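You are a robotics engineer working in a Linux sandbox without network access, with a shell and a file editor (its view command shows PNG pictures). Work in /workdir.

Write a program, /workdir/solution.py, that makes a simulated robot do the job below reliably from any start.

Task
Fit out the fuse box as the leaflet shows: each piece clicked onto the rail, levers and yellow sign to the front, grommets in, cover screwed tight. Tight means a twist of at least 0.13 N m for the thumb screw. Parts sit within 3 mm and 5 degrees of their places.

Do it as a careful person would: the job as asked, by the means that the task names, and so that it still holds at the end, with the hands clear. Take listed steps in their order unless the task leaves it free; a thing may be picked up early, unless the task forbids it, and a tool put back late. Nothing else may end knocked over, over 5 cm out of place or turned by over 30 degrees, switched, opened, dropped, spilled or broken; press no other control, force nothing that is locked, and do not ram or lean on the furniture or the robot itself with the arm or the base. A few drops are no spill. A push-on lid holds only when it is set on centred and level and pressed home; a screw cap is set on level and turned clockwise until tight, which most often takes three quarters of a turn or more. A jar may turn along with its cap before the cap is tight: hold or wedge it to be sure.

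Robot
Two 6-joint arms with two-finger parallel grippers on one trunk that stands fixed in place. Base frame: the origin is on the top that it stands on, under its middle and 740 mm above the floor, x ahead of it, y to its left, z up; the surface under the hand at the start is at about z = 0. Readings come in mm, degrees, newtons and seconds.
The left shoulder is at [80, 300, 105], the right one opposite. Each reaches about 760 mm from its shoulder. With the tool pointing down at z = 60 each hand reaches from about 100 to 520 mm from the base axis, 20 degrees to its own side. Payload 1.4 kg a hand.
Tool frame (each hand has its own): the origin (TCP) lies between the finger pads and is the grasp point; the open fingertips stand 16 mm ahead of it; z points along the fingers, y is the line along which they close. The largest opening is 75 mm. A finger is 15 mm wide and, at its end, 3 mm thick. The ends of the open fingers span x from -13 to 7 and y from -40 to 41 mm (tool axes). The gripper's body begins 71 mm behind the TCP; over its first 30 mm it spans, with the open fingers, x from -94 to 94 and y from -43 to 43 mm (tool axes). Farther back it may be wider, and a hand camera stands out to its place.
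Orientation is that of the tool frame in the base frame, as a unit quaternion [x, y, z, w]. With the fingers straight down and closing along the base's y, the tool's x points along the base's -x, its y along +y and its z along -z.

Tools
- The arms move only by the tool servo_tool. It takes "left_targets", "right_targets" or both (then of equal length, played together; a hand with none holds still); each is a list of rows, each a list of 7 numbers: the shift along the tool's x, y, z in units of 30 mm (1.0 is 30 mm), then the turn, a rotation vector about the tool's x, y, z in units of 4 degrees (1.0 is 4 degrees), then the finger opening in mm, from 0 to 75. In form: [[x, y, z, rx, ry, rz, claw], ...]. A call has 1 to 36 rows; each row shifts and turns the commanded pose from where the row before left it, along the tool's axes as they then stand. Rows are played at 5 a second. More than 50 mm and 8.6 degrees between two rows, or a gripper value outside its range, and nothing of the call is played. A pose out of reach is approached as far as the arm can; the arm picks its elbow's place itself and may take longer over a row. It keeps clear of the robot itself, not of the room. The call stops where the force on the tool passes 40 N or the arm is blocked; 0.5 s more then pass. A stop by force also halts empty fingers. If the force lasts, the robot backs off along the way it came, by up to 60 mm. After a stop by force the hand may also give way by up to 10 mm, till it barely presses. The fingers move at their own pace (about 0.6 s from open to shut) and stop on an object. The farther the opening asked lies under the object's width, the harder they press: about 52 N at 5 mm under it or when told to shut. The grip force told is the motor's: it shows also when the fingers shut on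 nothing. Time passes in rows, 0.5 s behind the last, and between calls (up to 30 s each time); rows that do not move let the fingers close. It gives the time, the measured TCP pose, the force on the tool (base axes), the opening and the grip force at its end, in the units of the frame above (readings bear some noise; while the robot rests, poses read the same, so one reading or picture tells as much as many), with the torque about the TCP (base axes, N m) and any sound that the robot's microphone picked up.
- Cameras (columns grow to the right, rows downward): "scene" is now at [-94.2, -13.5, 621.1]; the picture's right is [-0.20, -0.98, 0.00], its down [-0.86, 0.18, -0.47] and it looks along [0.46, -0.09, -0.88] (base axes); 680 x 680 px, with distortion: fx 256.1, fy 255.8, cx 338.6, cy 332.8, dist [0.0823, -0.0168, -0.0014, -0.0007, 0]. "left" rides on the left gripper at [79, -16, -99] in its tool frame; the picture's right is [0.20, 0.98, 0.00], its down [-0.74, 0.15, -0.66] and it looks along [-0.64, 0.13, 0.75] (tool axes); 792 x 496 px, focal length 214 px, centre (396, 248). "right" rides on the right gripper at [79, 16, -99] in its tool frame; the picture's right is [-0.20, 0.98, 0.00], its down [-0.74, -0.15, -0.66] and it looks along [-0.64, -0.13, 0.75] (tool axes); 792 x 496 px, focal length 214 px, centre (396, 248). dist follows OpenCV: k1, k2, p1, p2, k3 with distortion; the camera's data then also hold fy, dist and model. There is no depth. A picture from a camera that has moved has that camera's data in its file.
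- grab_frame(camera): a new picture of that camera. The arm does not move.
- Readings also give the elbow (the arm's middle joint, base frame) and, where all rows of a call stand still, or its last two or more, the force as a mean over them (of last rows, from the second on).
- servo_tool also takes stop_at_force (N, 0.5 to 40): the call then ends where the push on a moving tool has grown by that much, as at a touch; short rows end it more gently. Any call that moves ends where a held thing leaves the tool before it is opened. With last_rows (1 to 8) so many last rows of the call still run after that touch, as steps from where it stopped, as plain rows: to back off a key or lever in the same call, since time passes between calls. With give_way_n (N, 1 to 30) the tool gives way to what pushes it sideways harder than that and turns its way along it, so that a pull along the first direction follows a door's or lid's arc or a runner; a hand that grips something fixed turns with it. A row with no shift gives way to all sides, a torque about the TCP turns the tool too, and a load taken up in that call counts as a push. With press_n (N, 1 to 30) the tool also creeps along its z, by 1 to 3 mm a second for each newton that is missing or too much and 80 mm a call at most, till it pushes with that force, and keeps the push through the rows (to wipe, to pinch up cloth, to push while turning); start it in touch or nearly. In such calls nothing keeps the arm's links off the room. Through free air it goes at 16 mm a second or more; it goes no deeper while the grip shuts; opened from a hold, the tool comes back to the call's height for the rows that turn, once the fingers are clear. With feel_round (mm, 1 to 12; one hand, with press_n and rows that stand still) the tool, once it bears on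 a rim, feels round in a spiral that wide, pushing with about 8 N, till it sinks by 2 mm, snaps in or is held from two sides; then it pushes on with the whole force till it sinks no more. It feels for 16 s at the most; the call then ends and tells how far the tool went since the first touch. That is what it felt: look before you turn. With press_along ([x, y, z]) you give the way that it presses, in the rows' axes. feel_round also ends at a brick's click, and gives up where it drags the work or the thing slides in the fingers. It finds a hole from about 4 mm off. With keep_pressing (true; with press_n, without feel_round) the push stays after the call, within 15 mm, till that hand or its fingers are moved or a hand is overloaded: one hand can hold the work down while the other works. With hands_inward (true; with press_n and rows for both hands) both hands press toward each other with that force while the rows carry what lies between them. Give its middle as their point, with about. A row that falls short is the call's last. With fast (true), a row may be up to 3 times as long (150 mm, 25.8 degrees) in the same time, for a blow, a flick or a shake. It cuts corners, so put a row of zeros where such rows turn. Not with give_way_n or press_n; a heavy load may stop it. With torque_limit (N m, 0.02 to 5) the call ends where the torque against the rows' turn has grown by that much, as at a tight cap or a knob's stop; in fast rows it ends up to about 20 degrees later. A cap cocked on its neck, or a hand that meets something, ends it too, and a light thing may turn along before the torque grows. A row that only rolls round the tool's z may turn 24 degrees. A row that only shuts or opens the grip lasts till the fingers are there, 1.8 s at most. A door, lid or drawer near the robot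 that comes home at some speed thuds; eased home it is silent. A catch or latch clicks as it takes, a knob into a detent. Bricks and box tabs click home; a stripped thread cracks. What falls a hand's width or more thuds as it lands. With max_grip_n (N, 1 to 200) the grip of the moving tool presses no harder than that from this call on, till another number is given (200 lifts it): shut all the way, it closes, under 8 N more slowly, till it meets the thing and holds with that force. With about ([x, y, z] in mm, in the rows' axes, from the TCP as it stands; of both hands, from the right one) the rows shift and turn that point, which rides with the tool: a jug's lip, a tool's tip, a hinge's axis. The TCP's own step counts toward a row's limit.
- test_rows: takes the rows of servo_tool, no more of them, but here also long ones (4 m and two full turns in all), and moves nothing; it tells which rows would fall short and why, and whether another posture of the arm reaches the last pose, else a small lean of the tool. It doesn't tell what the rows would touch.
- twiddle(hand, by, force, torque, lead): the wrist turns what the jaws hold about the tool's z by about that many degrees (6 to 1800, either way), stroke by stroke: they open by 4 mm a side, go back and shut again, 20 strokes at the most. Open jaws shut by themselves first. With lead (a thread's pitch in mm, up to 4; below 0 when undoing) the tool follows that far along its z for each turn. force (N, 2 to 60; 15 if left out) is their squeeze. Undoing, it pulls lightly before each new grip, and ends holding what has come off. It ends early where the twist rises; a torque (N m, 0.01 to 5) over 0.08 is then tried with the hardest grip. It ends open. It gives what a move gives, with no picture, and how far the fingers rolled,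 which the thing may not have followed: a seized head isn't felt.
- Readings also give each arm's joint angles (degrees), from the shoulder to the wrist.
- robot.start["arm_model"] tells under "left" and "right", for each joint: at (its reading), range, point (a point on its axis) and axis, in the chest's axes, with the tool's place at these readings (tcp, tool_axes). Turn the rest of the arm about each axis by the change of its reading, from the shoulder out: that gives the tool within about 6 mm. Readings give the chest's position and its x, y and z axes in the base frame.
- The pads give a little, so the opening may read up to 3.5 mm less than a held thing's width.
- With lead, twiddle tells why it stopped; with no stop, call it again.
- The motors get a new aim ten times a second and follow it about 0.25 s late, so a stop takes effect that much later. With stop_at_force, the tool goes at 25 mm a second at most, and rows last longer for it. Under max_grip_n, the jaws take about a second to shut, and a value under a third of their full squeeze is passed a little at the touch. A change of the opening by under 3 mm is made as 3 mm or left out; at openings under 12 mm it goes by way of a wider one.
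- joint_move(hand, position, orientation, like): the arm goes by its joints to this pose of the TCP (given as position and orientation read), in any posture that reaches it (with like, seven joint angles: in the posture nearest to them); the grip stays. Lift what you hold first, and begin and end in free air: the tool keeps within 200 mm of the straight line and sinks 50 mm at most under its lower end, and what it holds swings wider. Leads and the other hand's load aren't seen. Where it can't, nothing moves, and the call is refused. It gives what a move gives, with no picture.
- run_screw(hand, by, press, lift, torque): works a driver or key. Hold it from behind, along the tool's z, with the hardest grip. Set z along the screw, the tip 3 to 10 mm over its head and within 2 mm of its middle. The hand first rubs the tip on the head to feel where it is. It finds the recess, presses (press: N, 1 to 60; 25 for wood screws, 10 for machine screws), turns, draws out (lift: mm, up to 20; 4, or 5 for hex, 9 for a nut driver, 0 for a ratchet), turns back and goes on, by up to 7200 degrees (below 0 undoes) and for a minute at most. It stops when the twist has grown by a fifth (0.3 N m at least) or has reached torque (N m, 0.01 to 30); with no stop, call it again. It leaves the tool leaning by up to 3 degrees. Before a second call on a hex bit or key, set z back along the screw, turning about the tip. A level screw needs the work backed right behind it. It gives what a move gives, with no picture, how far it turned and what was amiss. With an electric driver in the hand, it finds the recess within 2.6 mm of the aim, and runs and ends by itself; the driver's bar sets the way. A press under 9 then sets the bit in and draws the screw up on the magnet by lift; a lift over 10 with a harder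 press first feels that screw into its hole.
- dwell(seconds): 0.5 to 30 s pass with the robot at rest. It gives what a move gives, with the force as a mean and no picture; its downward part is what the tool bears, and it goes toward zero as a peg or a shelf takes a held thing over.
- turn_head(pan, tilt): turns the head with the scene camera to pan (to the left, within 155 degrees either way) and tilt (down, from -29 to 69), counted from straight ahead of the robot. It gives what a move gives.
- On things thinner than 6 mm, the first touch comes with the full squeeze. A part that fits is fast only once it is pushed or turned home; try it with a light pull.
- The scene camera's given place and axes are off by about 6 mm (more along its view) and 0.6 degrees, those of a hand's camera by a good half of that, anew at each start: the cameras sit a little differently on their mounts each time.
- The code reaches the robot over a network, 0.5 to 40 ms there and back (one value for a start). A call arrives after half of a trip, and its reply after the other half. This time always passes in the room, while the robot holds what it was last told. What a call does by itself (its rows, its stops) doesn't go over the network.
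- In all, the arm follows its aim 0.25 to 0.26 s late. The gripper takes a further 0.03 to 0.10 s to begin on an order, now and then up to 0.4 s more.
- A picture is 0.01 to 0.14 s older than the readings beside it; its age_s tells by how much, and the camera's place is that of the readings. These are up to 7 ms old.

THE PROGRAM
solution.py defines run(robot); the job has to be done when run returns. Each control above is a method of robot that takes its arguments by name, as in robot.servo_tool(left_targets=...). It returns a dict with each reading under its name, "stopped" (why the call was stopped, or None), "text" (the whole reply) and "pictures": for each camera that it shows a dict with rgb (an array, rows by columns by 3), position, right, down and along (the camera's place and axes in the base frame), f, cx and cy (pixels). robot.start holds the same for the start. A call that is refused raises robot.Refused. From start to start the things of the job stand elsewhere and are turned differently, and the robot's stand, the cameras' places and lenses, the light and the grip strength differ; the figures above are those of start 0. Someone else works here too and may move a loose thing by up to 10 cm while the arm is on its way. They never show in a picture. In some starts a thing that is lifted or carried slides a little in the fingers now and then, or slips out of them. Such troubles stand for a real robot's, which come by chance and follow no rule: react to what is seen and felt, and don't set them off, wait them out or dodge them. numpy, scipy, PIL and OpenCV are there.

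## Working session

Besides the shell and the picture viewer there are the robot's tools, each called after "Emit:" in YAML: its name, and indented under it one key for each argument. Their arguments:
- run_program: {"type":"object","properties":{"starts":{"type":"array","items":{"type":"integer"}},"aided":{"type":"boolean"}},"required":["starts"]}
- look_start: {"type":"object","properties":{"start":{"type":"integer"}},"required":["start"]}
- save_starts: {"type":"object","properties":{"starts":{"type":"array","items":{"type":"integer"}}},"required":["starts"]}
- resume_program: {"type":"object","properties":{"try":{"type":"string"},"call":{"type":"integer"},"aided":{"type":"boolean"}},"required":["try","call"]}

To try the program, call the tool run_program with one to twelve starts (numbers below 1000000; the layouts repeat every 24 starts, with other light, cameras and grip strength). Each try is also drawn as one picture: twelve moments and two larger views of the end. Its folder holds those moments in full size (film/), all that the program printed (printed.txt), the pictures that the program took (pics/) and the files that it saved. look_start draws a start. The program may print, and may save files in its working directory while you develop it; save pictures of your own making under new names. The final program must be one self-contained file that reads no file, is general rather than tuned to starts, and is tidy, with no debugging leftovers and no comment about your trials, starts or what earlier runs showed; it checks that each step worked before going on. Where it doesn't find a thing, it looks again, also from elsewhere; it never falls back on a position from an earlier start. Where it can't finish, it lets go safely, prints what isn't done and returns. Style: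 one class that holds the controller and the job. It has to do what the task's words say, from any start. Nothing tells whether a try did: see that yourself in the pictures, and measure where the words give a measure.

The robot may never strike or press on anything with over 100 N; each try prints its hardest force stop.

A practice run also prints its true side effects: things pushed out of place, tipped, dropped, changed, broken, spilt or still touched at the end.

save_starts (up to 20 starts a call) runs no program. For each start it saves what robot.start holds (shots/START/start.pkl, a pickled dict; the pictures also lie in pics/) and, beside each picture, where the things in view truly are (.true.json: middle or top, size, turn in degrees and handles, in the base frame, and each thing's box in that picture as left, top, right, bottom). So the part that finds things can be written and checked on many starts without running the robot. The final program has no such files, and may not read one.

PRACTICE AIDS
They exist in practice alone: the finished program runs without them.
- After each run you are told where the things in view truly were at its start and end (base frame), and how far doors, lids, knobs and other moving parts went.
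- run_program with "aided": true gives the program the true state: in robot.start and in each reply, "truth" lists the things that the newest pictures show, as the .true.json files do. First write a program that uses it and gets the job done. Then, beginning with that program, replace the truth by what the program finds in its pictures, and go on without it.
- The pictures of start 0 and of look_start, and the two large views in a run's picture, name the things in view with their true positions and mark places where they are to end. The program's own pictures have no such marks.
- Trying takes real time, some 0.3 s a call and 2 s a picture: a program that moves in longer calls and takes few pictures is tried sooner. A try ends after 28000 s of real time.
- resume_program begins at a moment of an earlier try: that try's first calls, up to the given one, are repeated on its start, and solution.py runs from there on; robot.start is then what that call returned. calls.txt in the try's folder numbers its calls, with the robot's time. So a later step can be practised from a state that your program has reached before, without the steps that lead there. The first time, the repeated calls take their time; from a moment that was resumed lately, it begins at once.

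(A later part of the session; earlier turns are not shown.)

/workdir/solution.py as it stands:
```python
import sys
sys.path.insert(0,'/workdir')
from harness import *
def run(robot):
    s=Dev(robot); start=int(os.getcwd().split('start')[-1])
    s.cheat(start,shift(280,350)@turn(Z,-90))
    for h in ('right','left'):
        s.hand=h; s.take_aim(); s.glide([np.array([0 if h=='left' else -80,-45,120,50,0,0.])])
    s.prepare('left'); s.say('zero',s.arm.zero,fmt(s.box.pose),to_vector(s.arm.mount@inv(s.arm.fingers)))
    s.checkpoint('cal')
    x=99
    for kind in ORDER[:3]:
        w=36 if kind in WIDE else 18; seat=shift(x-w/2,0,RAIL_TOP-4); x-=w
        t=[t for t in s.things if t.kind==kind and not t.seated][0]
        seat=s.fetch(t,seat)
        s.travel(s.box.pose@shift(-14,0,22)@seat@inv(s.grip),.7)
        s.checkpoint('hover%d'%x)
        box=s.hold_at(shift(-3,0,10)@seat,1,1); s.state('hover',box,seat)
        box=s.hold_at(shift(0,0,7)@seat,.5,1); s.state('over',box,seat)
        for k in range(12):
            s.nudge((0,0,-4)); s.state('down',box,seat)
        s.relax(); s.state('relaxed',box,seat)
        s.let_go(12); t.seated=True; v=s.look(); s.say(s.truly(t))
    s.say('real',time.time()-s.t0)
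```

```bash
cd /workdir && ls && cat build.sh && wc -l src/* core.py harness.py solution.py && cat src/1_geometry.py
```

```text
__pycache__
a_fr.py
a_kin.py
a_kin_t.py
a_kp.py
ba0.py
boxfits.pkl
build.sh
c_small.py
core.py
core0.py
dev.py
harness.py
kin.py
lay.py
m_box.py
m_cov.py
m_fing.py
m_piece.py
m_piece2.py
m_small.py
models.py
mont.py
ov.py
pics
runs
shots
show.py
solution.py
src
start0
t1.py
t2.py
t_arm.py
v
vis.py
#!/bin/bash
cd /workdir && cat src/1_*.py src/2_*.py src/3_*.py src/4_*.py src/5_*.py > core.py 2>/dev/null
   139 src/1_geometry.py
   255 src/2_shapes.py
   196 src/3_vision.py
   539 src/4_class.py
     0 src/5_job.py
  1129 core.py
    80 harness.py
    24 solution.py
  2362 total
"""Fits out the fuse box: grommets, rail pieces, cover and thumb screws.

Things are known by their shapes and found by matching those shapes to the edges
in the cameras' pictures. The box serves as a target for calibrating the arms. A
planner chooses grasps, and sets a thing down on the bench for a new grasp where
no single grasp takes it to its place.

Lengths are in mm and angles in degrees; poses are 4 x 4 matrices. The box's frame
has x to the right, y to the back and z up, with its origin on the bench.
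"""
import functools
import itertools
from types import SimpleNamespace as Record

import cv2
import numpy as np
from numpy.linalg import inv, norm
from scipy.optimize import least_squares
from scipy.spatial import ConvexHull
from scipy.spatial.transform import Rotation

X, Y, Z = 0, 1, 2


# ---------------------------------------------------------------- rigid motions

def shift(x=0.0, y=0.0, z=0.0):
    offset = np.stack(np.broadcast_arrays(x, y, z), -1)
    pose = np.zeros(offset.shape[:-1] + (4, 4)) + np.eye(4)
    pose[..., :3, 3] = offset
    return pose


def turn(axis, angle):
    angle = np.radians(angle)
    i, j = (axis + 1) % 3, (axis + 2) % 3
    pose = np.zeros(np.shape(angle) + (4, 4)) + np.eye(4)
    pose[..., i, i] = pose[..., j, j] = np.cos(angle)
    pose[..., j, i], pose[..., i, j] = np.sin(angle), -np.sin(angle)
    return pose


def from_vector(vector):
    """The pose with this shift and rotation vector."""
    vector = np.asarray(vector, float)
    pose = shift(*vector.T[:3])
    pose[..., :3, :3] = Rotation.from_rotvec(np.radians(vector[..., 3:])).as_matrix()
    return pose


def to_vector(pose):
    rotation = np.degrees(Rotation.from_matrix(pose[..., :3, :3]).as_rotvec())
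    return np.concatenate([pose[..., :3, 3], rotation], -1)


def carry(pose, points):
    """Points moved by a pose, or by each of many."""
    points = np.asarray(points)
    if points.ndim == 1:
        return pose[..., :3, :3] @ points + pose[..., :3, 3]
    return points @ np.swapaxes(pose[..., :3, :3], -1, -2) + pose[..., None, :3, 3]


def apart(a, b):
    """Distance and angle between poses."""
    step = to_vector(inv(a) @ b)
    return norm(step[..., :3], axis=-1), norm(step[..., 3:], axis=-1)


def about(point, motion):
    return shift(*point) @ motion @ shift(*-np.asarray(point))


def grid(*ranges):
    return np.array(list(itertools.product(*ranges)), float)


def unit(vectors):
    return vectors / np.maximum(norm(vectors, axis=-1, keepdims=True), 1e-9)


# ---------------------------------------------------------------- the arms

SIDE = {'left': 1, 'right': -1}
BASE = {hand: np.array([60.0, 300.0 * side, 0.0]) for hand, side in SIDE.items()}
JOINTS = ((Z, (0, 0, 0), 0), (Y, (20, 0, 105), 0), (Y, (0, 0, 264), -90),
          (Y, (245, 0, 60), -90), (X, (0, 0, -74), 0), (Z, (0, 0, 0), 0))
FLANGE = shift(-44, 0, -166.3) @ turn(Y, 180)
LOWEST = np.array([-140, -75, 24, -88, -88, -118])
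HIGHEST = np.array([140, 115, 172, 88, 88, 118])
MASSES = ((1, 1.2, (0, 0, 132)), (2, 1.0, (125, 0, 50)), (3, 0.45, (0, 0, -55)),
          (4, 0.4, (0, 0, -10)), (6, 0.7, (-40, 0, -95)))
SAG = np.array([0, 0.04, 0, 0.55, 0.8, 0])          # degrees per N m, unseen by the motors
STIFFNESS = np.array([1.5, 1.5, 1.5, 0.18, 0.18, 0.18])     # N m per degree


def links(hand, q):
    """The frames of the six joints and of the tool."""
    q, frame, frames = np.asarray(q, float), shift(*BASE[hand]), []
    for k, (axis, place, rest) in enumerate(JOINTS):
        frame = frame @ shift(*place) @ turn(axis, q[..., k] + rest)
        frames.append(frame)
    return frames + [frame @ FLANGE]


def forward(hand, q):
    return links(hand, q)[-1]


def inverse(hand, pose):
    """Joint angles for tool poses, and the room left to the nearest joint limit."""
    wrist = pose @ inv(FLANGE)
    x, y, z = np.moveaxis(wrist[..., :3, 3] - BASE[hand], -1, 0)
    swing = np.arctan2(y, x)
    rest = turn(Z, -np.degrees(swing)) @ wrist
    pitch = np.arctan2(rest[..., 0, 2], rest[..., 2, 2])
    out, up = np.hypot(x, y) + 74 * np.sin(pitch) - 20, z + 74 * np.cos(pitch) - 105
    upper, fore = 264, np.hypot(245, 60)
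    bend = np.arccos(np.clip((out ** 2 + up ** 2 - upper ** 2 - fore ** 2) / (2 * upper * fore), -1, 1))
    shoulder = np.arctan2(out, up) - np.arctan2(fore * np.sin(bend), upper + fore * np.cos(bend))
    elbow = bend + np.arctan2(60, 245)
    q = np.degrees(np.stack([swing, shoulder, elbow, pitch + np.pi - shoulder - elbow,
                             np.arcsin(np.clip(-rest[..., 1, 2], -1, 1)),
                             np.arctan2(rest[..., 1, 0], rest[..., 1, 1])], -1))
    q = (q + 180) % 360 - 180
    return q, np.minimum(q - LOWEST, HIGHEST - q).min(-1)


def joint_torques(frames, point, force):
    return np.stack([(np.cross(point - frame[..., :3, 3], force) * frame[..., :3, axis]).sum(-1)
                     for frame, (axis, _, _) in zip(frames, JOINTS)], -1) / 1000


def sag(hand, q):
    frames = links(hand, q)
    return SAG * sum(joint_torques(frames, carry(frames[link], place), (0, 0, -9.81 * mass))
                     * (np.arange(6) <= link) for link, mass, place in MASSES)
```

```bash
cd /workdir && cat src/2_shapes.py
```

```text
# ---------------------------------------------------------------- shapes

WHITE, BENCH, DARK, BLACK = (.85, .85, .82), (.38, .38, .39), (.2, .2, .2), (.12, .12, .12)
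METAL = (.6, .6, .6)                # mirrors its surroundings: its edges may go either way
CAPS = {'red isolator': (.75, .15, .12), 'yellow trip switch': (.88, .75, .15),
        'orange cooker trip': (.9, .5, .13), 'purple ring trip': (.5, .27, .68),
        'blue heater trip': (.2, .38, .7), 'black shed trip': (.17, .17, .17),
        'green lighting trip': (.25, .58, .25), 'blanking piece': (.68, .68, .68)}
WIDE = ('red isolator', 'yellow trip switch')
GROMMET, COVER, SCREW = 'cable grommet', 'cover', 'thumb screw'
BOX, LEAFLET, HOLDER, UNKNOWN = 'box', 'leaflet', 'screw holder', 'unknown'
RIM, RAIL_TOP, POST_X, NOTCH_X, WALL_Y = 69.0, 22.3, 132.0, 60.0, 73.5
PLATE, SHOULDER, NOSE = 4.0, 44.0, 62.0
SHANK, NECK, HEAD = 11.0, 19.0, 31.0
BOTH = (-1, 1)


def disc(x, y, radius, heights, sides=16):
    angles = np.arange(sides) * 2 * np.pi / sides
    return np.array([(x + radius * np.cos(a), y + radius * np.sin(a), z) for a in angles for z in heights])


def decal(xs, ys, z):
    return grid(xs, ys, (z, z + .05))


def solid(parts, step=3.0):
    """A shape made of convex parts (corners, colour), with points all along its edges."""
    planes, starts, points, along, shiny = [], [], [], [], []
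    for corners, colour in parts:
        hull = ConvexHull(corners)
        faces = hull.equations
        starts.append(sum(map(len, planes)))
        planes.append(faces[np.unique(faces.round(4) + 0.0, axis=0, return_index=True)[1]])
        for face, side in zip(*np.nonzero(hull.neighbors > np.arange(len(faces))[:, None])):
            a, b = corners[np.delete(hull.simplices[face], side)]
            length = norm(b - a)
            if faces[face, :3] @ faces[hull.neighbors[face, side], :3] < .999 and length > .9:
                count = max(1, round(length / step))
                points.append(a + (b - a) * (np.arange(count)[:, None] + .5) / count)
                along += [(b - a) / length] * count
                shiny += [colour is METAL] * count
    points, corners = np.vstack(points), np.vstack([part[0] for part in parts])
    keep = np.unique((points * 2 + .123).round(), axis=0, return_index=True)[1]
    middle = (corners.min(0) + corners.max(0)) / 2
    return Record(parts=[part[0] for part in parts], colours=np.array([part[1] for part in parts]),
                  planes=np.vstack(planes), starts=np.array(starts), corners=corners, middle=middle,
                  radius=norm(corners - middle, axis=1).max(), points=points[keep],
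                  along=np.array(along)[keep], shiny=np.array(shiny)[keep])


def finger_parts(hand, width):
    parts = []
    for side, root, end, thick in ((-1, -53.5, -61.4, 24.2), (1, -49.2, -67.9, 22.7)):
        levels = ((14.8, -5.7, 0, 1.85), (-12.6, -28, .4, 6.8), (root, -60, 2.8, thick), (end, -60, 2.8, thick))
        cuts = [grid((back, 7), SIDE[hand] * side * (width / 2 + np.array([inner, outer])), (z,))
                for z, back, inner, outer in levels]
        parts += [(np.vstack(pair), DARK) for pair in zip(cuts, cuts[1:])]
    return parts


def palm_parts(hand, width):
    return [(grid((-92, 9), SIDE[hand] * (width / 2 + np.array([-37, 20])), (-77, -62)), DARK),
            (grid((-90, 5), (-46, 46), (-100, -64)), DARK), (disc(-44, 0, 31, (-165, -90), 12), DARK)]


@functools.lru_cache(maxsize=64)
def gripper(hand, width):
    """The gripper's shape, with points that stand for it in checks of clearance."""
    parts = finger_parts(hand, width) + palm_parts(hand, width)
    camera = (carry(shift(82, -16 * SIDE[hand], -103) @ turn(Y, -41), grid((-16, 16), (-18, 18), (-22, 8))), DARK)
    stalk = (grid((-20, 70), (-22, 22), (-135, -105)), DARK)
    shape = solid(parts, 50)
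    shape.skin = np.vstack([solid(parts[:6], 11).points, solid(parts[6:] + [camera, stalk], 22).points,
                            parts[0][0], parts[3][0], parts[7][0], camera[0]])
    return shape


def half_width(kind):
    return 17.7 if kind in WIDE else 8.7


def piece_parts(kind):
    """The first part is the coloured cap; the lever is towards -y."""
    half = half_width(kind)
    xs = (-half, half)
    parts = [(grid(xs, (-22.5, 22.5), (52, NOSE)), CAPS[kind]), (grid(xs, (-40.5, 40.5), (4, SHOULDER)), WHITE),
             (grid(xs, (-22.5, 22.5), (SHOULDER - 1, 52)), WHITE)]
    for s in BOTH:
        foot = ((40.5, 0), (40.5, 5), (17.9, 5), (17.9, 1.5), (19.4, 0))
        parts.append((np.array([(x, s * y, z) for x in xs for y, z in foot]), WHITE))
    if kind != 'blanking piece':
        parts += [(grid((4.2 - half, half - 4.2), (-15.7, -9.2), (NOSE, 69.7)),
                   WHITE if kind == 'black shed trip' else BLACK),
                  (decal((2.8 - half, half - 2.8), (-17, 2), NOSE), BLACK)]
        parts += [(disc(x, 32 * s, 4.2, (SHOULDER, SHOULDER + .05), 10), DARK)
                  for s in BOTH for x in ((-9, 9) if kind in WIDE else (0,))]
    return parts


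def box_parts():
    height = (11, RIM)
    parts = [(grid((-165, 165), (-85, 85), (0, 11.5)), (.36, .22, .15)),
             (grid((-149, 149), (-74, 74), (11, 14)), (.68, .68, .66)),
             (grid((-150, 150), (-75, -72), height), WHITE), (grid((-150, 150), (72, 75), (11, 45)), WHITE),
             (grid((-47.2, 47.2), (72, 75), (44, RIM)), WHITE),
             (grid((-109, 109), (-17.5, 17.5), (RAIL_TOP - 2, RAIL_TOP)), (.52, .49, .34))]
    for s in BOTH:
        parts += [(grid((150 * s, 147 * s), (-75, 75), height), WHITE),
                  (grid((72.8 * s, 150 * s), (72, 75), (44, RIM)), WHITE),
                  (disc(POST_X * s, 0, 7.2, height), WHITE), (disc(POST_X * s, 0, 2.5, (RIM, RIM + .05), 10), BLACK),
                  (grid((100 * s, 106.5 * s), (-20, 20), (RAIL_TOP - 1, 34)), (.5, .5, .52))]
    return parts + [(decal((18 * k - 6, 18 * k + 6), (-2.5, 2.5), RAIL_TOP), (.36, .35, .31)) for k in range(-5, 6)]


def cover_parts():
    parts = [(decal((-125, -55), (-66, -38), PLATE), (.9, .8, .2))]
    for s in BOTH:
        for xs, ys in (((-150, 150), (23.5 * s, 75 * s)), ((100 * s, 150 * s), (-24, 24))):
            parts += [(grid(xs, ys, (0, PLATE - .1)), (.6, .6, .6)), (grid(xs, ys, (PLATE - .1, PLATE)), WHITE)]
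        parts += [(grid((-34, 34), (46 * s, 58 * s), (PLATE, 20)), WHITE),
                  (disc(POST_X * s, 0, 3.2, (PLATE, PLATE + .05), 10), DARK)]
    return parts


def grommet_parts():
    flanges = [np.vstack([grid((-17, 17), (2.9 * s, 6.2 * s), (0, 26.4)),
                          grid((-16.3, 16.3), (2.2 * s, 6.8 * s), (.7, 25.7))]) for s in BOTH]
    return [(flange, (.16, .16, .16)) for flange in flanges] + [(grid((-13, 13), (-3, 3), (3, 26.2)), (.06, .06, .06))]


def screw_parts():
    return [(disc(0, 0, 9.3, (NECK, HEAD), 24), METAL), (disc(0, 0, 5, (SHANK, NECK + 1)), METAL),
            (disc(0, 0, 2.4, (0, SHANK + 1), 12), METAL)]


def holder_parts():
    grey = (.27, .27, .3)
    return ([(grid((-37, 37), (-10, 10), (0, 14)), grey), (grid((-49, 49), (-7, 7), (0, 3)), grey)]
            + [(disc(43 * s, 0, 3.3, (3, 3.5), 12), METAL) for s in BOTH])


def leaflet_parts():
    """A board that leans back, cut into strips so that its height map follows the slope."""
    cuts = [grid((-210, 210), (-96.5 + 193 * t, -93 + 193 * t), (265 * t,)) for t in np.linspace(0, 1, 17)]
    return [(np.vstack(pair), WHITE) for pair in zip(cuts, cuts[1:])]


# ---------------------------------------------------------------- grasps

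FINGER = np.array([(7, 16), (-7, 16), (-29, -12), (-61, -50), (7, -50)], float)     # tool x, z


def pinches(site, width, face, barred, leans, cost=0.0):
    """Grasps that close along the y axis of a site in a thing.

    For each lean from the site's -z, and for both ways round, the fingers are set so that
    they cover most of the face and stay out of what is barred. Both are rectangles
    (x, x, z, z) of the site.
    """
    inner = grid(np.arange(-30, 7, 1.5), np.arange(-10, 15.5, 1.5))
    inner = inner[inner[:, 0] > np.interp(inner[:, 1], FINGER[3:0:-1, 1], FINGER[3:0:-1, 0])]
    edge = np.vstack([np.linspace(a, b, 30) for a, b in zip(FINGER, np.roll(FINGER, -1, 0))])
    xs, zs = np.arange(face[0] - 20, face[1] + 20, .5), np.arange(face[2] - 20, face[3] + 20, .5)
    middle = np.reshape(face, (2, 2)).mean(1)

    def count(points, x0, x1, z0, z1):
        x, z = xs[:, None] + points[:, 0], zs[:, None] + points[:, 1]
        return ((x > x0) & (x < x1)).astype('f4') @ ((z > z0) & (z < z1)).astype('f4').T

    grasps = []
    for lean, way in itertools.product(leans, (0, 180)):
        tool = turn(Y, 180 + lean) @ turn(Z, way)
        plane = tool[np.ix_((X, Z), (X, Z))].T
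        area = count(inner @ plane, *face) * 1.5 ** 2
        blocked = sum(count(edge @ plane, *part) for part in barred) > 0
        pad = middle - np.array([-2, 5]) @ plane
        merit = np.where(blocked, -np.inf, area - 12 * np.hypot(xs[:, None] - pad[0], zs - pad[1]))
        i, k = np.unravel_index(merit.argmax(), merit.shape)
        if area[i, k] > 55:
            grasps.append(Record(pose=site @ shift(xs[i], 0, zs[k]) @ tool, width=width, lean=lean,
                                 cost=cost + 150 / area[i, k]))
    return grasps


FAR = 500
MIRROR = (np.eye(4), turn(Z, 180))


@functools.lru_cache
def piece_grasps(half):
    grasps = []
    for side in MIRROR:
        across_nose = pinches(side, 45, (-half, half, SHOULDER, NOSE),
                              [(-half - 2, half + 2, -FAR, SHOULDER + 2)] + [(half - 2, FAR, -FAR, NOSE + 3)],
                              (12, 0, -12, -24, -36, -44, -50, -56, -66, -78, -90, -105, -120, -130, -136))
        for grasp in across_nose:
            grasp.seats = side is MIRROR[0] and grasp.lean >= -24
        grasps += across_nose
        for end in BOTH:
            site = side @ shift(0, 0, SHOULDER / 2) @ turn(X, -90 * end)
            across_end = pinches(site, SHOULDER, (-half, half, 22.5, 40.5),
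                                 [(-half - 2, half + 2, -FAR, 25), (half - 2.5, FAR, -FAR, FAR)],
                                 (-46, -54, -70, -90, -110, -126, -134), cost=1.0)
            for grasp in across_end:
                grasp.seats = False
            grasps += across_end
    return grasps


def seating(grasps, most):
    for grasp in grasps:
        grasp.seats = abs(grasp.lean) <= most
    return grasps


@functools.lru_cache
def model(kind):
    """Shape of a kind of thing, the poses that it rests in, and its grasps."""
    upright, grasps = [np.eye(4)], []
    if kind in CAPS:
        shape, grasps = solid(piece_parts(kind), 2), piece_grasps(half_width(kind))
        rests = upright + [shift(z=half_width(kind)) @ turn(Y, 90 * s) @ shift(z=-31) for s in BOTH]
    elif kind == GROMMET:
        shape, rests = solid(grommet_parts(), 1.5), upright
        grasps = seating(pinches(np.eye(4), 13.5, (-17, 17, 8, 26.4), [(-FAR, FAR, -FAR, 9)],
                                 (-45, -35, -22, -10, 0, 10, 22, 35, 45)), 45)
    elif kind == SCREW:
        shape, rests = solid(screw_parts(), 1.5), [shift(z=9.3) @ turn(Y, 90) @ shift(z=-22), shift(z=3)]
        grasps = seating(pinches(np.eye(4), 18.6, (-7, 7, NECK, HEAD), [(-FAR, FAR, -FAR, 15), (7, FAR, -FAR, NECK)],
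                                 (0, -15, -30, -45, -52, -60, -75, -90)), 60)
    elif kind == COVER:
        shape, rests = solid(cover_parts(), 4), upright
        for y, x in itertools.product((-52, 52), (-14, 0, 14)):
            grasps += seating(pinches(shift(x, y), 12, (-18, 18, PLATE, 20), [(-FAR, FAR, -FAR, PLATE + 2.5)],
                                      (-30, -15, 0, 15, 30), cost=abs(x) / 14), 30)
    else:
        parts = {BOX: box_parts, HOLDER: holder_parts, LEAFLET: leaflet_parts}[kind]()
        shape, rests = solid(parts, {BOX: 5, HOLDER: 2, LEAFLET: 12}[kind]), upright
    hull = solid([(part, WHITE) for part in shape.parts if np.ptp(part, axis=0).min() > 1], 14)
    return Record(shape=shape, rests=rests, grasps=grasps, skin=np.vstack([hull.points, hull.corners[::2]]))


def levelled(kind, pose):
    """The resting pose next to this one."""
    thing = model(kind)
    up = pose[2, :3]
    rest = max(thing.rests, key=lambda rest: rest[2, 2] * up[2] if kind == SCREW and abs(up[2]) > .7
               else -abs(rest[2, 2]) if kind == SCREW else rest[2, :3] @ up)
    axis = Z if abs(rest[2, 2]) < .5 else X
    heading = np.degrees(np.arctan2(pose[1, axis], pose[0, axis]) - np.arctan2(rest[1, axis], rest[0, axis]))
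    level = turn(Z, heading) @ rest
    return shift(*(carry(pose, thing.shape.middle) - carry(level, thing.shape.middle))[:2]) @ level
```

```bash
cd /workdir && cat src/3_vision.py
```

```text
# ---------------------------------------------------------------- vision

def camera_pose(picture):
    pose = shift(*picture['position'])
    u, _, v = np.linalg.svd(np.stack([picture['right'], picture['down'], picture['along']], 1))
    pose[:3, :3] = u @ v
    return pose


def make_view(picture, pose):
    """A picture freed of distortion, with its camera."""
    focal = np.array([picture['f'], picture.get('fy', picture['f'])], float)
    centre = np.array([picture['cx'], picture['cy']]) - .5
    image = np.asarray(picture['rgb'], 'f4') / 255
    if np.any(picture.get('dist', 0)):
        matrix = np.array([[focal[0], 0, centre[0]], [0, focal[1], centre[1]], [0, 0, 1]])
        image = cv2.undistort(image, matrix, np.array(picture['dist'], float))
    return Record(image=image, pose=pose, focal=focal, centre=centre, size=np.array(image.shape[1::-1]),
                  own=[], slopes={})


def project(view, points):
    local = (points - view.pose[:3, 3]) @ view.pose[:3, :3]
    return local[..., :2] / np.maximum(local[..., 2:], 1e-3) * view.focal + view.centre


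def rays(view, pixels):
    flat = (pixels - view.centre) / view.focal
    return unit(np.concatenate([flat, np.ones_like(flat[..., :1])], -1)) @ view.pose[:3, :3].T


def sample(image, pixels):
    """Image values at an array (rows, columns, 2) of places."""
    return cv2.remap(image, pixels.astype('f4'), None, cv2.INTER_LINEAR)


def cast(bodies, origin, directions):
    """What rays meet first among bodies (shape, pose) and the bench."""
    count = len(directions)
    hit = Record(depth=np.minimum(origin[2] / np.maximum(-directions[:, 2], 1e-6), 5000),
                 colour=np.tile(BENCH, (count, 1)), normal=np.zeros((count, 3)),
                 body=np.full(count, -1), part=np.full(count, -1))
    for number, (shape, pose) in enumerate(bodies):
        start, local = carry(inv(pose), origin), directions @ pose[:3, :3]
        towards = shape.middle - start
        reach = local @ towards
        near = np.nonzero((towards @ towards - reach ** 2 < shape.radius ** 2) & (reach > -shape.radius))[0]
        for k in np.array_split(near, len(near) // 4000 + 1) if len(near) else ():
            slope = (local[k] @ shape.planes[:, :3].T).astype('f4')
            slope[slope == 0] = 1e-9
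            meets = -(shape.planes[:, :3] @ start + shape.planes[:, 3]).astype('f4') / slope
            entering = np.where(slope < 0, meets, -np.inf)
            enter = np.maximum.reduceat(entering, shape.starts, 1)
            leave = np.minimum.reduceat(np.where(slope > 0, meets, np.inf), shape.starts, 1)
            enter[(enter > leave) | (enter < 0)] = np.inf
            first = enter.min(1) < hit.depth[k]
            k, depth, part = k[first], enter[first].min(1), enter[first].argmin(1)
            normal = shape.planes[(entering[first] == depth[:, None]).argmax(1), :3] @ pose[:3, :3].T
            hit.depth[k], hit.body[k], hit.part[k], hit.normal[k] = depth, number, part, normal
            hit.colour[k] = shape.colours[part] * (.72 + .28 * np.clip(normal[:, 2:], -.5, 1))
    return hit


def outline(view, shape, pose, others, every=1):
    """The points of a shape's edges that should show, with the contrast across them."""
    eye = view.pose[:3, 3]
    points = carry(pose, shape.points)
    pixels = project(view, points)
    k = np.nonzero((pixels > 3).all(1) & (pixels < view.size - 4).all(1)
                   & ((points - eye) @ view.pose[:3, 2] > 15))[0][::every]
    points, pixels, along, shiny = points[k], pixels[k], shape.along[k] @ pose[:3, :3].T, shape.shiny[k]
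    sight = unit(points - eye)
    across = np.cross(sight, along)
    aside = unit(across) * .2 / view.focal[0]
    hit = cast([(shape, pose)] + others, eye, np.vstack([sight - aside, sight + aside]))
    depth, body, colour, normal = (value.reshape(2, len(k), *value.shape[1:])
                                   for value in (hit.depth, hit.body, hit.colour, hit.normal))
    contrast = colour[1] - colour[0]
    crease = (abs(depth[1] - depth[0]) > 2) | ((normal[0] * normal[1]).sum(1) < .7)
    shows = ((abs(depth.min(0) - norm(points - eye, axis=1)) < 1.5) & (norm(across, axis=1) > .25)
             & (body == 0).any(0) & np.where(shiny, crease, norm(contrast, axis=1) > .14))
    contrast[shiny] = .2
    normals = unit(project(view, points + along * .1) - pixels)[:, ::-1] * (-1, 1)
    normals *= np.sign(((project(view, points + across * .1) - pixels) * normals).sum(1))[:, None]
    return Record(points=shape.points[k][shows], pixels=pixels[shows], normals=normals[shows],
                  contrast=contrast[shows], shiny=shiny[shows])


def probe(view, edges, reach):
    """How far along its normal each edge lies in the picture, and how clear it is."""
    steps = np.arange(-reach - 1.5, reach + 1.51, .5)
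    line = edges.pixels[:, None] + steps[:, None] * edges.normals[:, None]
    along = edges.normals[:, None, ::-1] * (-1, 1)
    profile = sum(cv2.remap(view.image, (line + a * along).astype('f4'), None, cv2.INTER_CUBIC,
                            borderMode=cv2.BORDER_REPLICATE) for a in (-1, 0, 1)) / 3
    profile = (profile * unit(edges.contrast)[:, None]).sum(2)
    slope = (profile[:, 4:] + profile[:, 3:-1] - profile[:, 1:-3] - profile[:, :-4]) / 2
    slope[edges.shiny] = abs(slope[edges.shiny])
    before, here, after, steps = slope[:, :-2], slope[:, 1:-1], slope[:, 2:], steps[3:-3]
    merit = np.minimum(here / norm(edges.contrast, axis=1)[:, None], .5) * np.exp(-.8 * (steps / reach) ** 2)
    merit[(here < before) | (here <= after)] = -1
    best = np.arange(len(merit)), merit.argmax(1)
    offset = steps[best[1]] + .25 * (before - after)[best] / np.minimum((before + after - 2 * here)[best], -1e-6)
    clear = np.where(merit[best] > 0, np.clip((here[best] - .025) / .08, 0, 1), 0)
    return np.where(clear > 0, offset, 0), clear


def slopes(view, blur):
    """Gradients of the picture's log colours, scaled to the height of a step."""
    if blur not in view.slopes:
        smooth = cv2.GaussianBlur(np.log(view.image + .06), (0, 0), blur)
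        view.slopes[blur] = [cv2.Sobel(smooth, -1, *way) * np.hypot(blur, 1) * .31 for way in ((1, 0), (0, 1))]
    return view.slopes[blur]


def sweep(view, shape, pose, others, axes, reach, coarse=2.0, mask=None):
    """The shift within the xy plane of axes that lays the outline best on the picture's edges."""
    distance = max((carry(pose, shape.middle) - view.pose[:3, 3]) @ view.pose[:3, 2], 60)
    scale = view.focal[0] / distance
    step = max(coarse / scale, reach / 14)
    edges = outline(view, shape, pose, others, max(1, len(shape.points) // 400))
    if len(edges.points) < 8:
        return 0.0, pose
    span = np.arange(-(reach // step), reach // step + .5) * step
    offsets = grid(span, span) @ axes[:3, :2].T
    pixels = project(view, carry(pose, edges.points).astype('f4') + offsets[:, None].astype('f4'))
    by_x, by_y = ((sample(slope, pixels) * unit(edges.contrast).astype('f4')).sum(2) / 1.73
                  for slope in slopes(view, min((1, 1.5, 2.2, 3.2, 4.5), key=lambda b: abs(b - .55 * step * scale))))
    nx, ny = edges.normals.T.astype('f4')
    across = by_x * nx + by_y * ny
    match = np.clip((np.where(edges.shiny, abs(across), across) - .5 * abs(by_y * nx - by_x * ny)) / .3, -.3, 1)
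    if mask is not None:
        match *= sample(mask, pixels)
    merit = match.mean(1) * (1 - .1 * (offsets ** 2).sum(1) / max(reach, 1) ** 2)
    return merit.max(), shift(*offsets[merit.argmax()]) @ pose


def fit(view, shape, prior, others, spread, axes=np.eye(4), start=None, reaches=(5, 3, 2, 2)):
    """The pose that lays a shape's edges on the picture's.

    spread tells how far it may be from the prior, along and about the given axes. The
    result's support is the share of the edges that were found where they should be.
    """
    pivot = shift(*shape.middle)
    pivot[:3, :3] = prior[:3, :3].T @ axes[:3, :3]
    back, belief = inv(pivot), np.diag(np.asarray(spread, float) ** -2)
    pose = prior if start is None else start
    for reach in reaches:
        edges = outline(view, shape, pose, others)
        if len(edges.points) < 8:
            return Record(pose=pose, support=0.0, count=0, information=belief, pivot=pivot)
        offset, clear = probe(view, edges, reach)
        goal = (edges.pixels * edges.normals).sum(1) + offset
        for _ in range(3):
            nudged = pose @ pivot @ from_vector(np.eye(7, 6, -1) * .02) @ back
            places = (project(view, carry(nudged, edges.points)) * edges.normals).sum(2)
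            slope, miss = (places[1:] - places[0]) / .02, goal - places[0]
            weighted = slope * clear / (1 + (4 * miss / reach) ** 2) ** 2 / (reach / 2) ** 2
            information = weighted @ slope.T + belief
            pull = weighted @ miss - belief @ to_vector(back @ inv(prior) @ pose @ pivot)
            pose = pose @ pivot @ from_vector(np.linalg.solve(information, pull)) @ back
    found = clear * (abs(miss) < .8)
    return Record(pose=pose, support=found.mean(), count=found.sum(), information=information, pivot=pivot)


def track(view, shape, prior, others, spread, axes=np.eye(4)):
    """Like fit, but first searches as far as spread allows in the xy plane of the axes."""
    middle, frame = carry(prior, shape.middle), axes.copy()
    frame[:3, 3] = middle
    step = np.degrees(4 / shape.radius)
    count = min(int(2 * spread[5] / step), 6)
    trials = sorted((sweep(view, shape, frame @ turn(Z, k * step) @ inv(frame) @ prior, others, axes,
                           2 * max(spread[:2])) for k in range(-count, count + 1)), key=lambda trial: -trial[0])
    starts = [prior] + [pose for _, pose in trials[:2]]
    return max((fit(view, shape, prior, others, spread, axes, start) for start in starts),
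               key=lambda result: result.count * result.support)


def difference(view, shape, first, second, others):
    """Evidence, from the colours alone, that a shape has the first pose rather than the second."""
    corners = project(view, carry(first, shape.corners))
    low, high = np.maximum(corners.min(0), 0), np.minimum(corners.max(0), view.size - 1)
    if (high <= low).any():
        return 0.0
    step = max(1.0, (high - low).max() / 110)
    pixels = grid(np.arange(low[0], high[0], step), np.arange(low[1], high[1], step))
    a, b = (cast([(shape, pose)] + others, view.pose[:3, 3], rays(view, pixels)) for pose in (first, second))
    change = np.log(a.colour / b.colour)
    both = (norm(change, axis=1) > .5) & (a.body <= 0) & (b.body <= 0)
    if both.sum() < 6:
        return 0.0
    seen, change = np.log(sample(view.image, pixels[both][None])[0] + .03), change[both]
    change -= change.mean(0)
    return float(((seen - seen.mean(0)) * change).sum() / max((change ** 2).sum(), 1e-6) * np.sqrt(both.sum()))
```

```bash
cd /workdir && sed -n 1,290p src/4_class.py
```

```text
# ---------------------------------------------------------------- the job

CELL, CHART_CORNER, CHART_SIZE = 2.0, np.array([-500.0, -1100.0]), (750, 1100)
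MARGINS = np.array([0, 2, 4, 6, 10, 16])
BACK = 40.0                     # how far a hand stands back from a grasp
ON_BENCH = (5, 5, 1.5, .6, .6, 4)
IN_HAND = (2, 2, .6, 1, 1, 3)
ORDER = ('red isolator', 'yellow trip switch', 'orange cooker trip', 'purple ring trip', 'blue heater trip',
         'black shed trip', 'green lighting trip', 'green lighting trip', 'blanking piece')


def cells(points):
    return np.clip((points[..., :2] - CHART_CORNER) / CELL + .5, 0, np.array(CHART_SIZE) - 1).astype(int)


def symmetries(kind, pose):
    """The poses in which a thing looks the same as in this one."""
    if kind == SCREW and pose[2, 2] > .7:
        return pose @ turn(Z, np.arange(0, 360, 15))
    return pose @ np.array(MIRROR[:2 if kind in (GROMMET, 'blanking piece') else 1])


def opening_for(grasp):
    return min(75, round(grasp.width) + 20)


class FuseBoxFitter:
    """Drives the arms, keeps track of the things on the bench and does the job.

    A step that does not work out raises RuntimeError; the job then frees the hand,
    looks again and tries anew.
    """

    def __init__(self, robot):
        self.robot, self.reading = robot, robot.start
        self.random = np.random.default_rng(0)
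        self.arms = {}
        for hand in SIDE:
            mount = inv(self.read_pose(hand)) @ camera_pose(robot.start['pictures'][hand])
            self.arms[hand] = Record(aim=None, opening=75, zero=np.zeros(6), given_mount=mount, mount=mount,
                                     fingers=None, sightings=[])
        self.hand = 'left'
        self.things, self.box = [], None
        self.held, self.grip = None, None
        self.bench = np.ones(CHART_SIZE, bool)
        self.heights = self.bulky = None

    # ------------------------------------------------------------ readings and moves

    @property
    def arm(self):
        return self.arms[self.hand]

    @property
    def width(self):
        return self.reading[self.hand + '_width']

    def read_pose(self, hand):
        pose = shift(*self.reading[hand + '_position'])
        pose[:3, :3] = Rotation.from_quat(self.reading[hand + '_orientation']).as_matrix()
        return pose

    def motors(self):
        return inverse(self.hand, self.read_pose(self.hand))[0]

    def true_joints(self, motors):
        return motors + self.arm.zero + sag(self.hand, motors)

    def joints(self):
        return self.true_joints(self.motors())

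    def tool(self):
        return forward(self.hand, self.joints())

    def aimed(self):
        """The joint angles last commanded."""
        return self.true_joints(self.motors() if self.arm.aim is None else self.arm.aim)

    def take_aim(self):
        """Makes the commanded pose known by a joint move to where the arm is. For free air."""
        pose = self.read_pose(self.hand)
        self.reading = self.robot.joint_move(hand=self.hand, position=pose[:3, 3].tolist(),
                                             orientation=Rotation.from_matrix(pose[:3, :3]).as_quat().tolist())
        self.arm.aim, self.arm.exact = inverse(self.hand, pose)[0], True

    def play(self, path, **options):
        """One servo call through these joint angles, one row each. Tells why it stopped, if it did."""
        arm, path = self.arm, np.asarray(path)
        motors = path - arm.zero - sag(self.hand, path - arm.zero)
        poses = forward(self.hand, np.vstack([arm.aim, motors]))
        steps = to_vector(inv(poses[:-1]) @ poses[1:]) / (30, 30, 30, 4, 4, 4)
        rows = [[*step, arm.opening] for step in steps.tolist()]
        self.reading = self.robot.servo_tool(**{self.hand + '_targets': rows}, **options)
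        arm.aim = motors[-1]
        if self.reading['stopped']:
            arm.aim, arm.exact = self.motors(), False
        return self.reading['stopped']

    def glide(self, corners, pace=1.0, **options):
        """Follows straight lines in joint space from the present aim, starting and ending gently."""
        corners = [self.aimed()] + list(corners)
        path = np.vstack([np.linspace(a, b, int(abs(b - a).max()) + 2) for a, b in zip(corners, corners[1:])])
        poses = forward(self.hand, path)
        way, angle = apart(poses[:-1], poses[1:])
        time = np.r_[0, np.cumsum(np.maximum(way / 42, angle / 8) / pace + 1e-9)]
        calls = int(time[-1] // 30) + 1
        for start in np.arange(calls) * time[-1] / calls:
            length = time[-1] / calls
            count = int(np.ceil(length + min(3.0, 2 * np.sqrt(length))))
            speed = np.minimum(1, np.minimum(np.arange(count) + .7, count - np.arange(count) - .5) / 2.6)
            moments = start + length * np.cumsum(speed) / speed.sum()
            stopped = self.play(np.stack([np.interp(moments, time, angles) for angles in path.T], 1), **options)
            if stopped:
                raise RuntimeError('a move ended early: ' + stopped)

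    def line(self, start, goal):
        """Joint angles along the straight way between two tool poses."""
        share = np.linspace(0, 1, int(max(apart(start, goal)) / 4) + 2)[1:, None]
        path, room = inverse(self.hand, start @ from_vector(share * to_vector(inv(start) @ goal)))
        if room.min() < 0:
            raise RuntimeError('a pose is out of reach')
        return path

    def move(self, goal, pace=.4, **options):
        self.glide(self.line(forward(self.hand, self.aimed()), goal), pace, **options)

    def nudge(self, offset, pace=.25, **options):
        self.move(shift(*offset) @ forward(self.hand, self.aimed()), pace, **options)

    def settle(self, goal, tolerance=1.0, point=(0, 0, 0), tries=5):
        """Works against the joints' friction until a point that rides with the tool is at its goal."""
        wanted = inverse(self.hand, goal)[0]
        for attempt in range(tries):
            miss = carry(goal, point) - carry(self.tool(), point)
            lag = wanted - self.joints()
            if norm(miss) < tolerance and abs(lag).max() < .8:
                return
            if norm(miss) > 14:
                raise RuntimeError('the hand is held up')
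            aim = self.aimed()
            if attempt == 0 or abs(lag).max() >= .8:
                step = .85 * lag
            else:
                step = inverse(self.hand, shift(*(.85 * miss)) @ forward(self.hand, aim))[0] - aim
            self.play([aim + step / 2, aim + step])

    def set_fingers(self, opening):
        self.arm.opening = opening
        self.play([self.aimed()] * 3)

    def relax(self):
        """Aims at where the hand is, so that it no longer pushes."""
        self.glide([self.joints()], .5)

    # ------------------------------------------------------------ keeping clear

    def add(self, kind, pose, shape=None):
        thing = Record(kind=kind, pose=pose, shape=shape or model(kind).shape, seated=False, facing=0.0,
                       number=len(self.things) and self.things[-1].number + 1)
        self.things.append(thing)
        return thing

    def others(self, *skip):
        return [thing for thing in self.things if not any(thing is other for other in skip)]

    def robot_parts(self):
        """The mast, the arms' feet and the idle arm."""
        parts = [np.vstack([disc(0, 0, 40, (0, 700)), disc(-170, 0, 40, (0, 700))]), disc(0, 0, 55, (0, 25))]
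        for hand, (x, y, _) in BASE.items():
            parts += [disc(x, y, 50, (0, 135)), grid((x - 38, x + 38), (y - 102, y + 102), (0, 12))]
            if hand != self.hand:
                places = [frame[:3, 3] for frame in links(hand, inverse(hand, self.read_pose(hand))[0])]
                parts += [np.vstack([disc(x, y, 70, (0, z + 60)) for x, y, z in pair])
                          for pair in zip(places[1:], places[2:])]
        return parts

    def chart(self, *skip):
        """Draws the heights of all that stands on the bench, widened by each of the margins."""
        parts = self.robot_parts() + [carry(thing.pose, part) for thing in self.others(self.held, *skip)
                                      for part in thing.shape.parts]
        height = np.full(CHART_SIZE, -100, 'i2')
        for part in sorted(parts, key=lambda part: part[:, 2].max()):
            cv2.fillConvexPoly(height, cv2.convexHull(cells(part)[:, ::-1].astype('i4')), round(part[:, 2].max()))
        self.heights = np.stack([cv2.dilate(height, cv2.getStructuringElement(
            cv2.MORPH_ELLIPSE, (2 * round(margin / CELL) + 1,) * 2)) for margin in MARGINS], -1)
        self.bulky = cv2.dilate(height, np.ones((41, 41), 'u1'))

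    def gaps(self, points):
        """Distances from points to what is charted, up to the widest margin."""
        cell = cells(points)
        above = points[..., 2:].astype('f4') - self.heights[cell[..., 0], cell[..., 1]]
        return np.minimum(np.maximum(above, np.r_[-99, MARGINS[:-1]].astype('f4')).min(-1), MARGINS[-1])

    def clearance(self, path, opening, load=None):
        """The least room round the arm, its hand and a load, at each of these joint angles."""
        skin = gripper(self.hand, opening).skin
        give = np.where(skin[:, 2] > -14, 2.5, 0)
        if load is not None:
            skin, give = np.vstack([skin, load]), np.r_[give, np.zeros(len(load))]
        rooms = []
        for part in np.array_split(path, len(path) // 400 + 1):
            frames = links(self.hand, part)
            points = carry(frames[-1], skin)
            elbow, bend, wrist = (frames[k][:, :3, 3] for k in (2, 3, 4))
            limbs = np.concatenate([np.linspace(elbow, bend, 6, axis=1), wrist[:, None]], 1)
            cell = cells(limbs)
            rooms.append(np.min([(self.gaps(points) + give).min(1), (points[..., 2] + 2 * give).min(1),
                                 (limbs[..., 2] - 45 - np.maximum(self.bulky[cell[..., 0], cell[..., 1]], 0)).min(1)], 0))
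        return np.concatenate(rooms)

    def room(self, path):
        """Clearance with the hand as it is."""
        load = carry(self.grip, model(self.held.kind).skin) if self.held else None
        return self.clearance(np.atleast_2d(path), round(max(self.width, self.arm.opening)), load)

    def column(self, pose, height):
        """Joint angles that lift the tool from a pose, leaning it outward only where it has to."""
        outward = unit((pose[:3, 3] - BASE[self.hand]) * (1, 1, 0))
        leans, pulls = grid(np.arange(0, 45, 1.5), (0, 8, 16, 30)).T
        path = [inverse(self.hand, pose)[0]]
        for rise in np.linspace(0, height, int(height / 10) + 2)[1:]:
            motion = from_vector(np.c_[-pulls[:, None] * outward + (0, 0, rise),
                                       leans[:, None] * np.cross(outward, (0, 0, 1))])
            q, room = inverse(self.hand, about(pose[:3, 3], motion) @ pose)
            path.append(q[np.argmin(leans + pulls / 3 + 30 * np.maximum(3 - room, 0))])
        return np.array(path[1:])

    def route(self, start, goal):
        """Corners of a free way in joint space."""
        need = min(12, *self.room([start, goal])) - .6
        lift = np.eye(6)[1]
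        trials = [[start - a * lift, goal - b * lift] for a, b in
                  sorted(itertools.product((0, 7, 15, 25, 40), repeat=2), key=sum)]
        for _ in range(150):
            via = (start + goal) / 2 + self.random.normal((0, -25, 5, -10, 0, 0), (25, 18, 25, 25, 25, 35))
            trials.append([start - self.random.uniform(0, 25) * lift, via, goal - self.random.uniform(0, 25) * lift])
        for trial in trials:
            corners = [start, *np.clip(trial, LOWEST + 2, HIGHEST - 2), goal]
            path = np.vstack([np.linspace(a, b, int(abs(b - a).max() / 1.5) + 2) for a, b in zip(corners, corners[1:])])
            if all(self.room(path[::every]).min() >= need for every in (6, 1)):
                return corners[1:]
        raise RuntimeError('no free way for the arm')

    def way_up(self, pose, room=11):
        """The part of the column over a pose that it takes to get into the clear."""
        path = np.vstack([inverse(self.hand, pose)[0], self.column(pose, 130)])
        rooms = self.room(path)
        return path[:np.argmax(rooms >= min(room, rooms.max())) + 1]

    def travel(self, goal, pace=1.0):
        """Takes the hand to a pose by a free way, coming down on it where the room is tight."""
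        self.chart()
        if not self.arm.exact:
            self.glide(self.way_up(self.tool()), .5)
            self.take_aim()
        up, down = self.way_up(forward(self.hand, self.aimed())), self.way_up(goal)[::-1]
        corners = [*up, *self.route(up[-1], down[0])]
        if len(down) > 2:
            self.glide(corners, pace)
            self.glide(down, .4)
        else:
            self.glide([*corners, *down], pace)
        if apart(self.tool(), goal)[0] > 14:
            self.arm.exact = False
            raise RuntimeError('the hand did not arrive')

    # ------------------------------------------------------------ looking

    def look(self):
        """A view from the working hand."""
        arm = self.arm
        picture = self.robot.grab_frame(camera=self.hand)['pictures'][self.hand]
        motors = inverse(self.hand, camera_pose(picture) @ inv(arm.given_mount))[0]
        tool = forward(self.hand, self.true_joints(motors))
        view = make_view(picture, tool @ arm.mount)
        view.motors, view.tool, view.own = motors, tool, [(gripper(self.hand, round(self.width)), tool)]
        if self.held:
            self.held.pose = tool @ self.grip
        return view

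    def around(self, view, *skip):
        return view.own + [(thing.shape, thing.pose) for thing in self.others(*skip) if thing.kind != UNKNOWN]

    def find_fingers(self):
        """Finds how the hand's camera really sits, from where it sees the fingers."""
        arm, views = self.arm, []
        for opening in (30, 75):
            self.set_fingers(opening)
            view = self.look()
            view.pose = shift(z=1000) @ arm.given_mount
```

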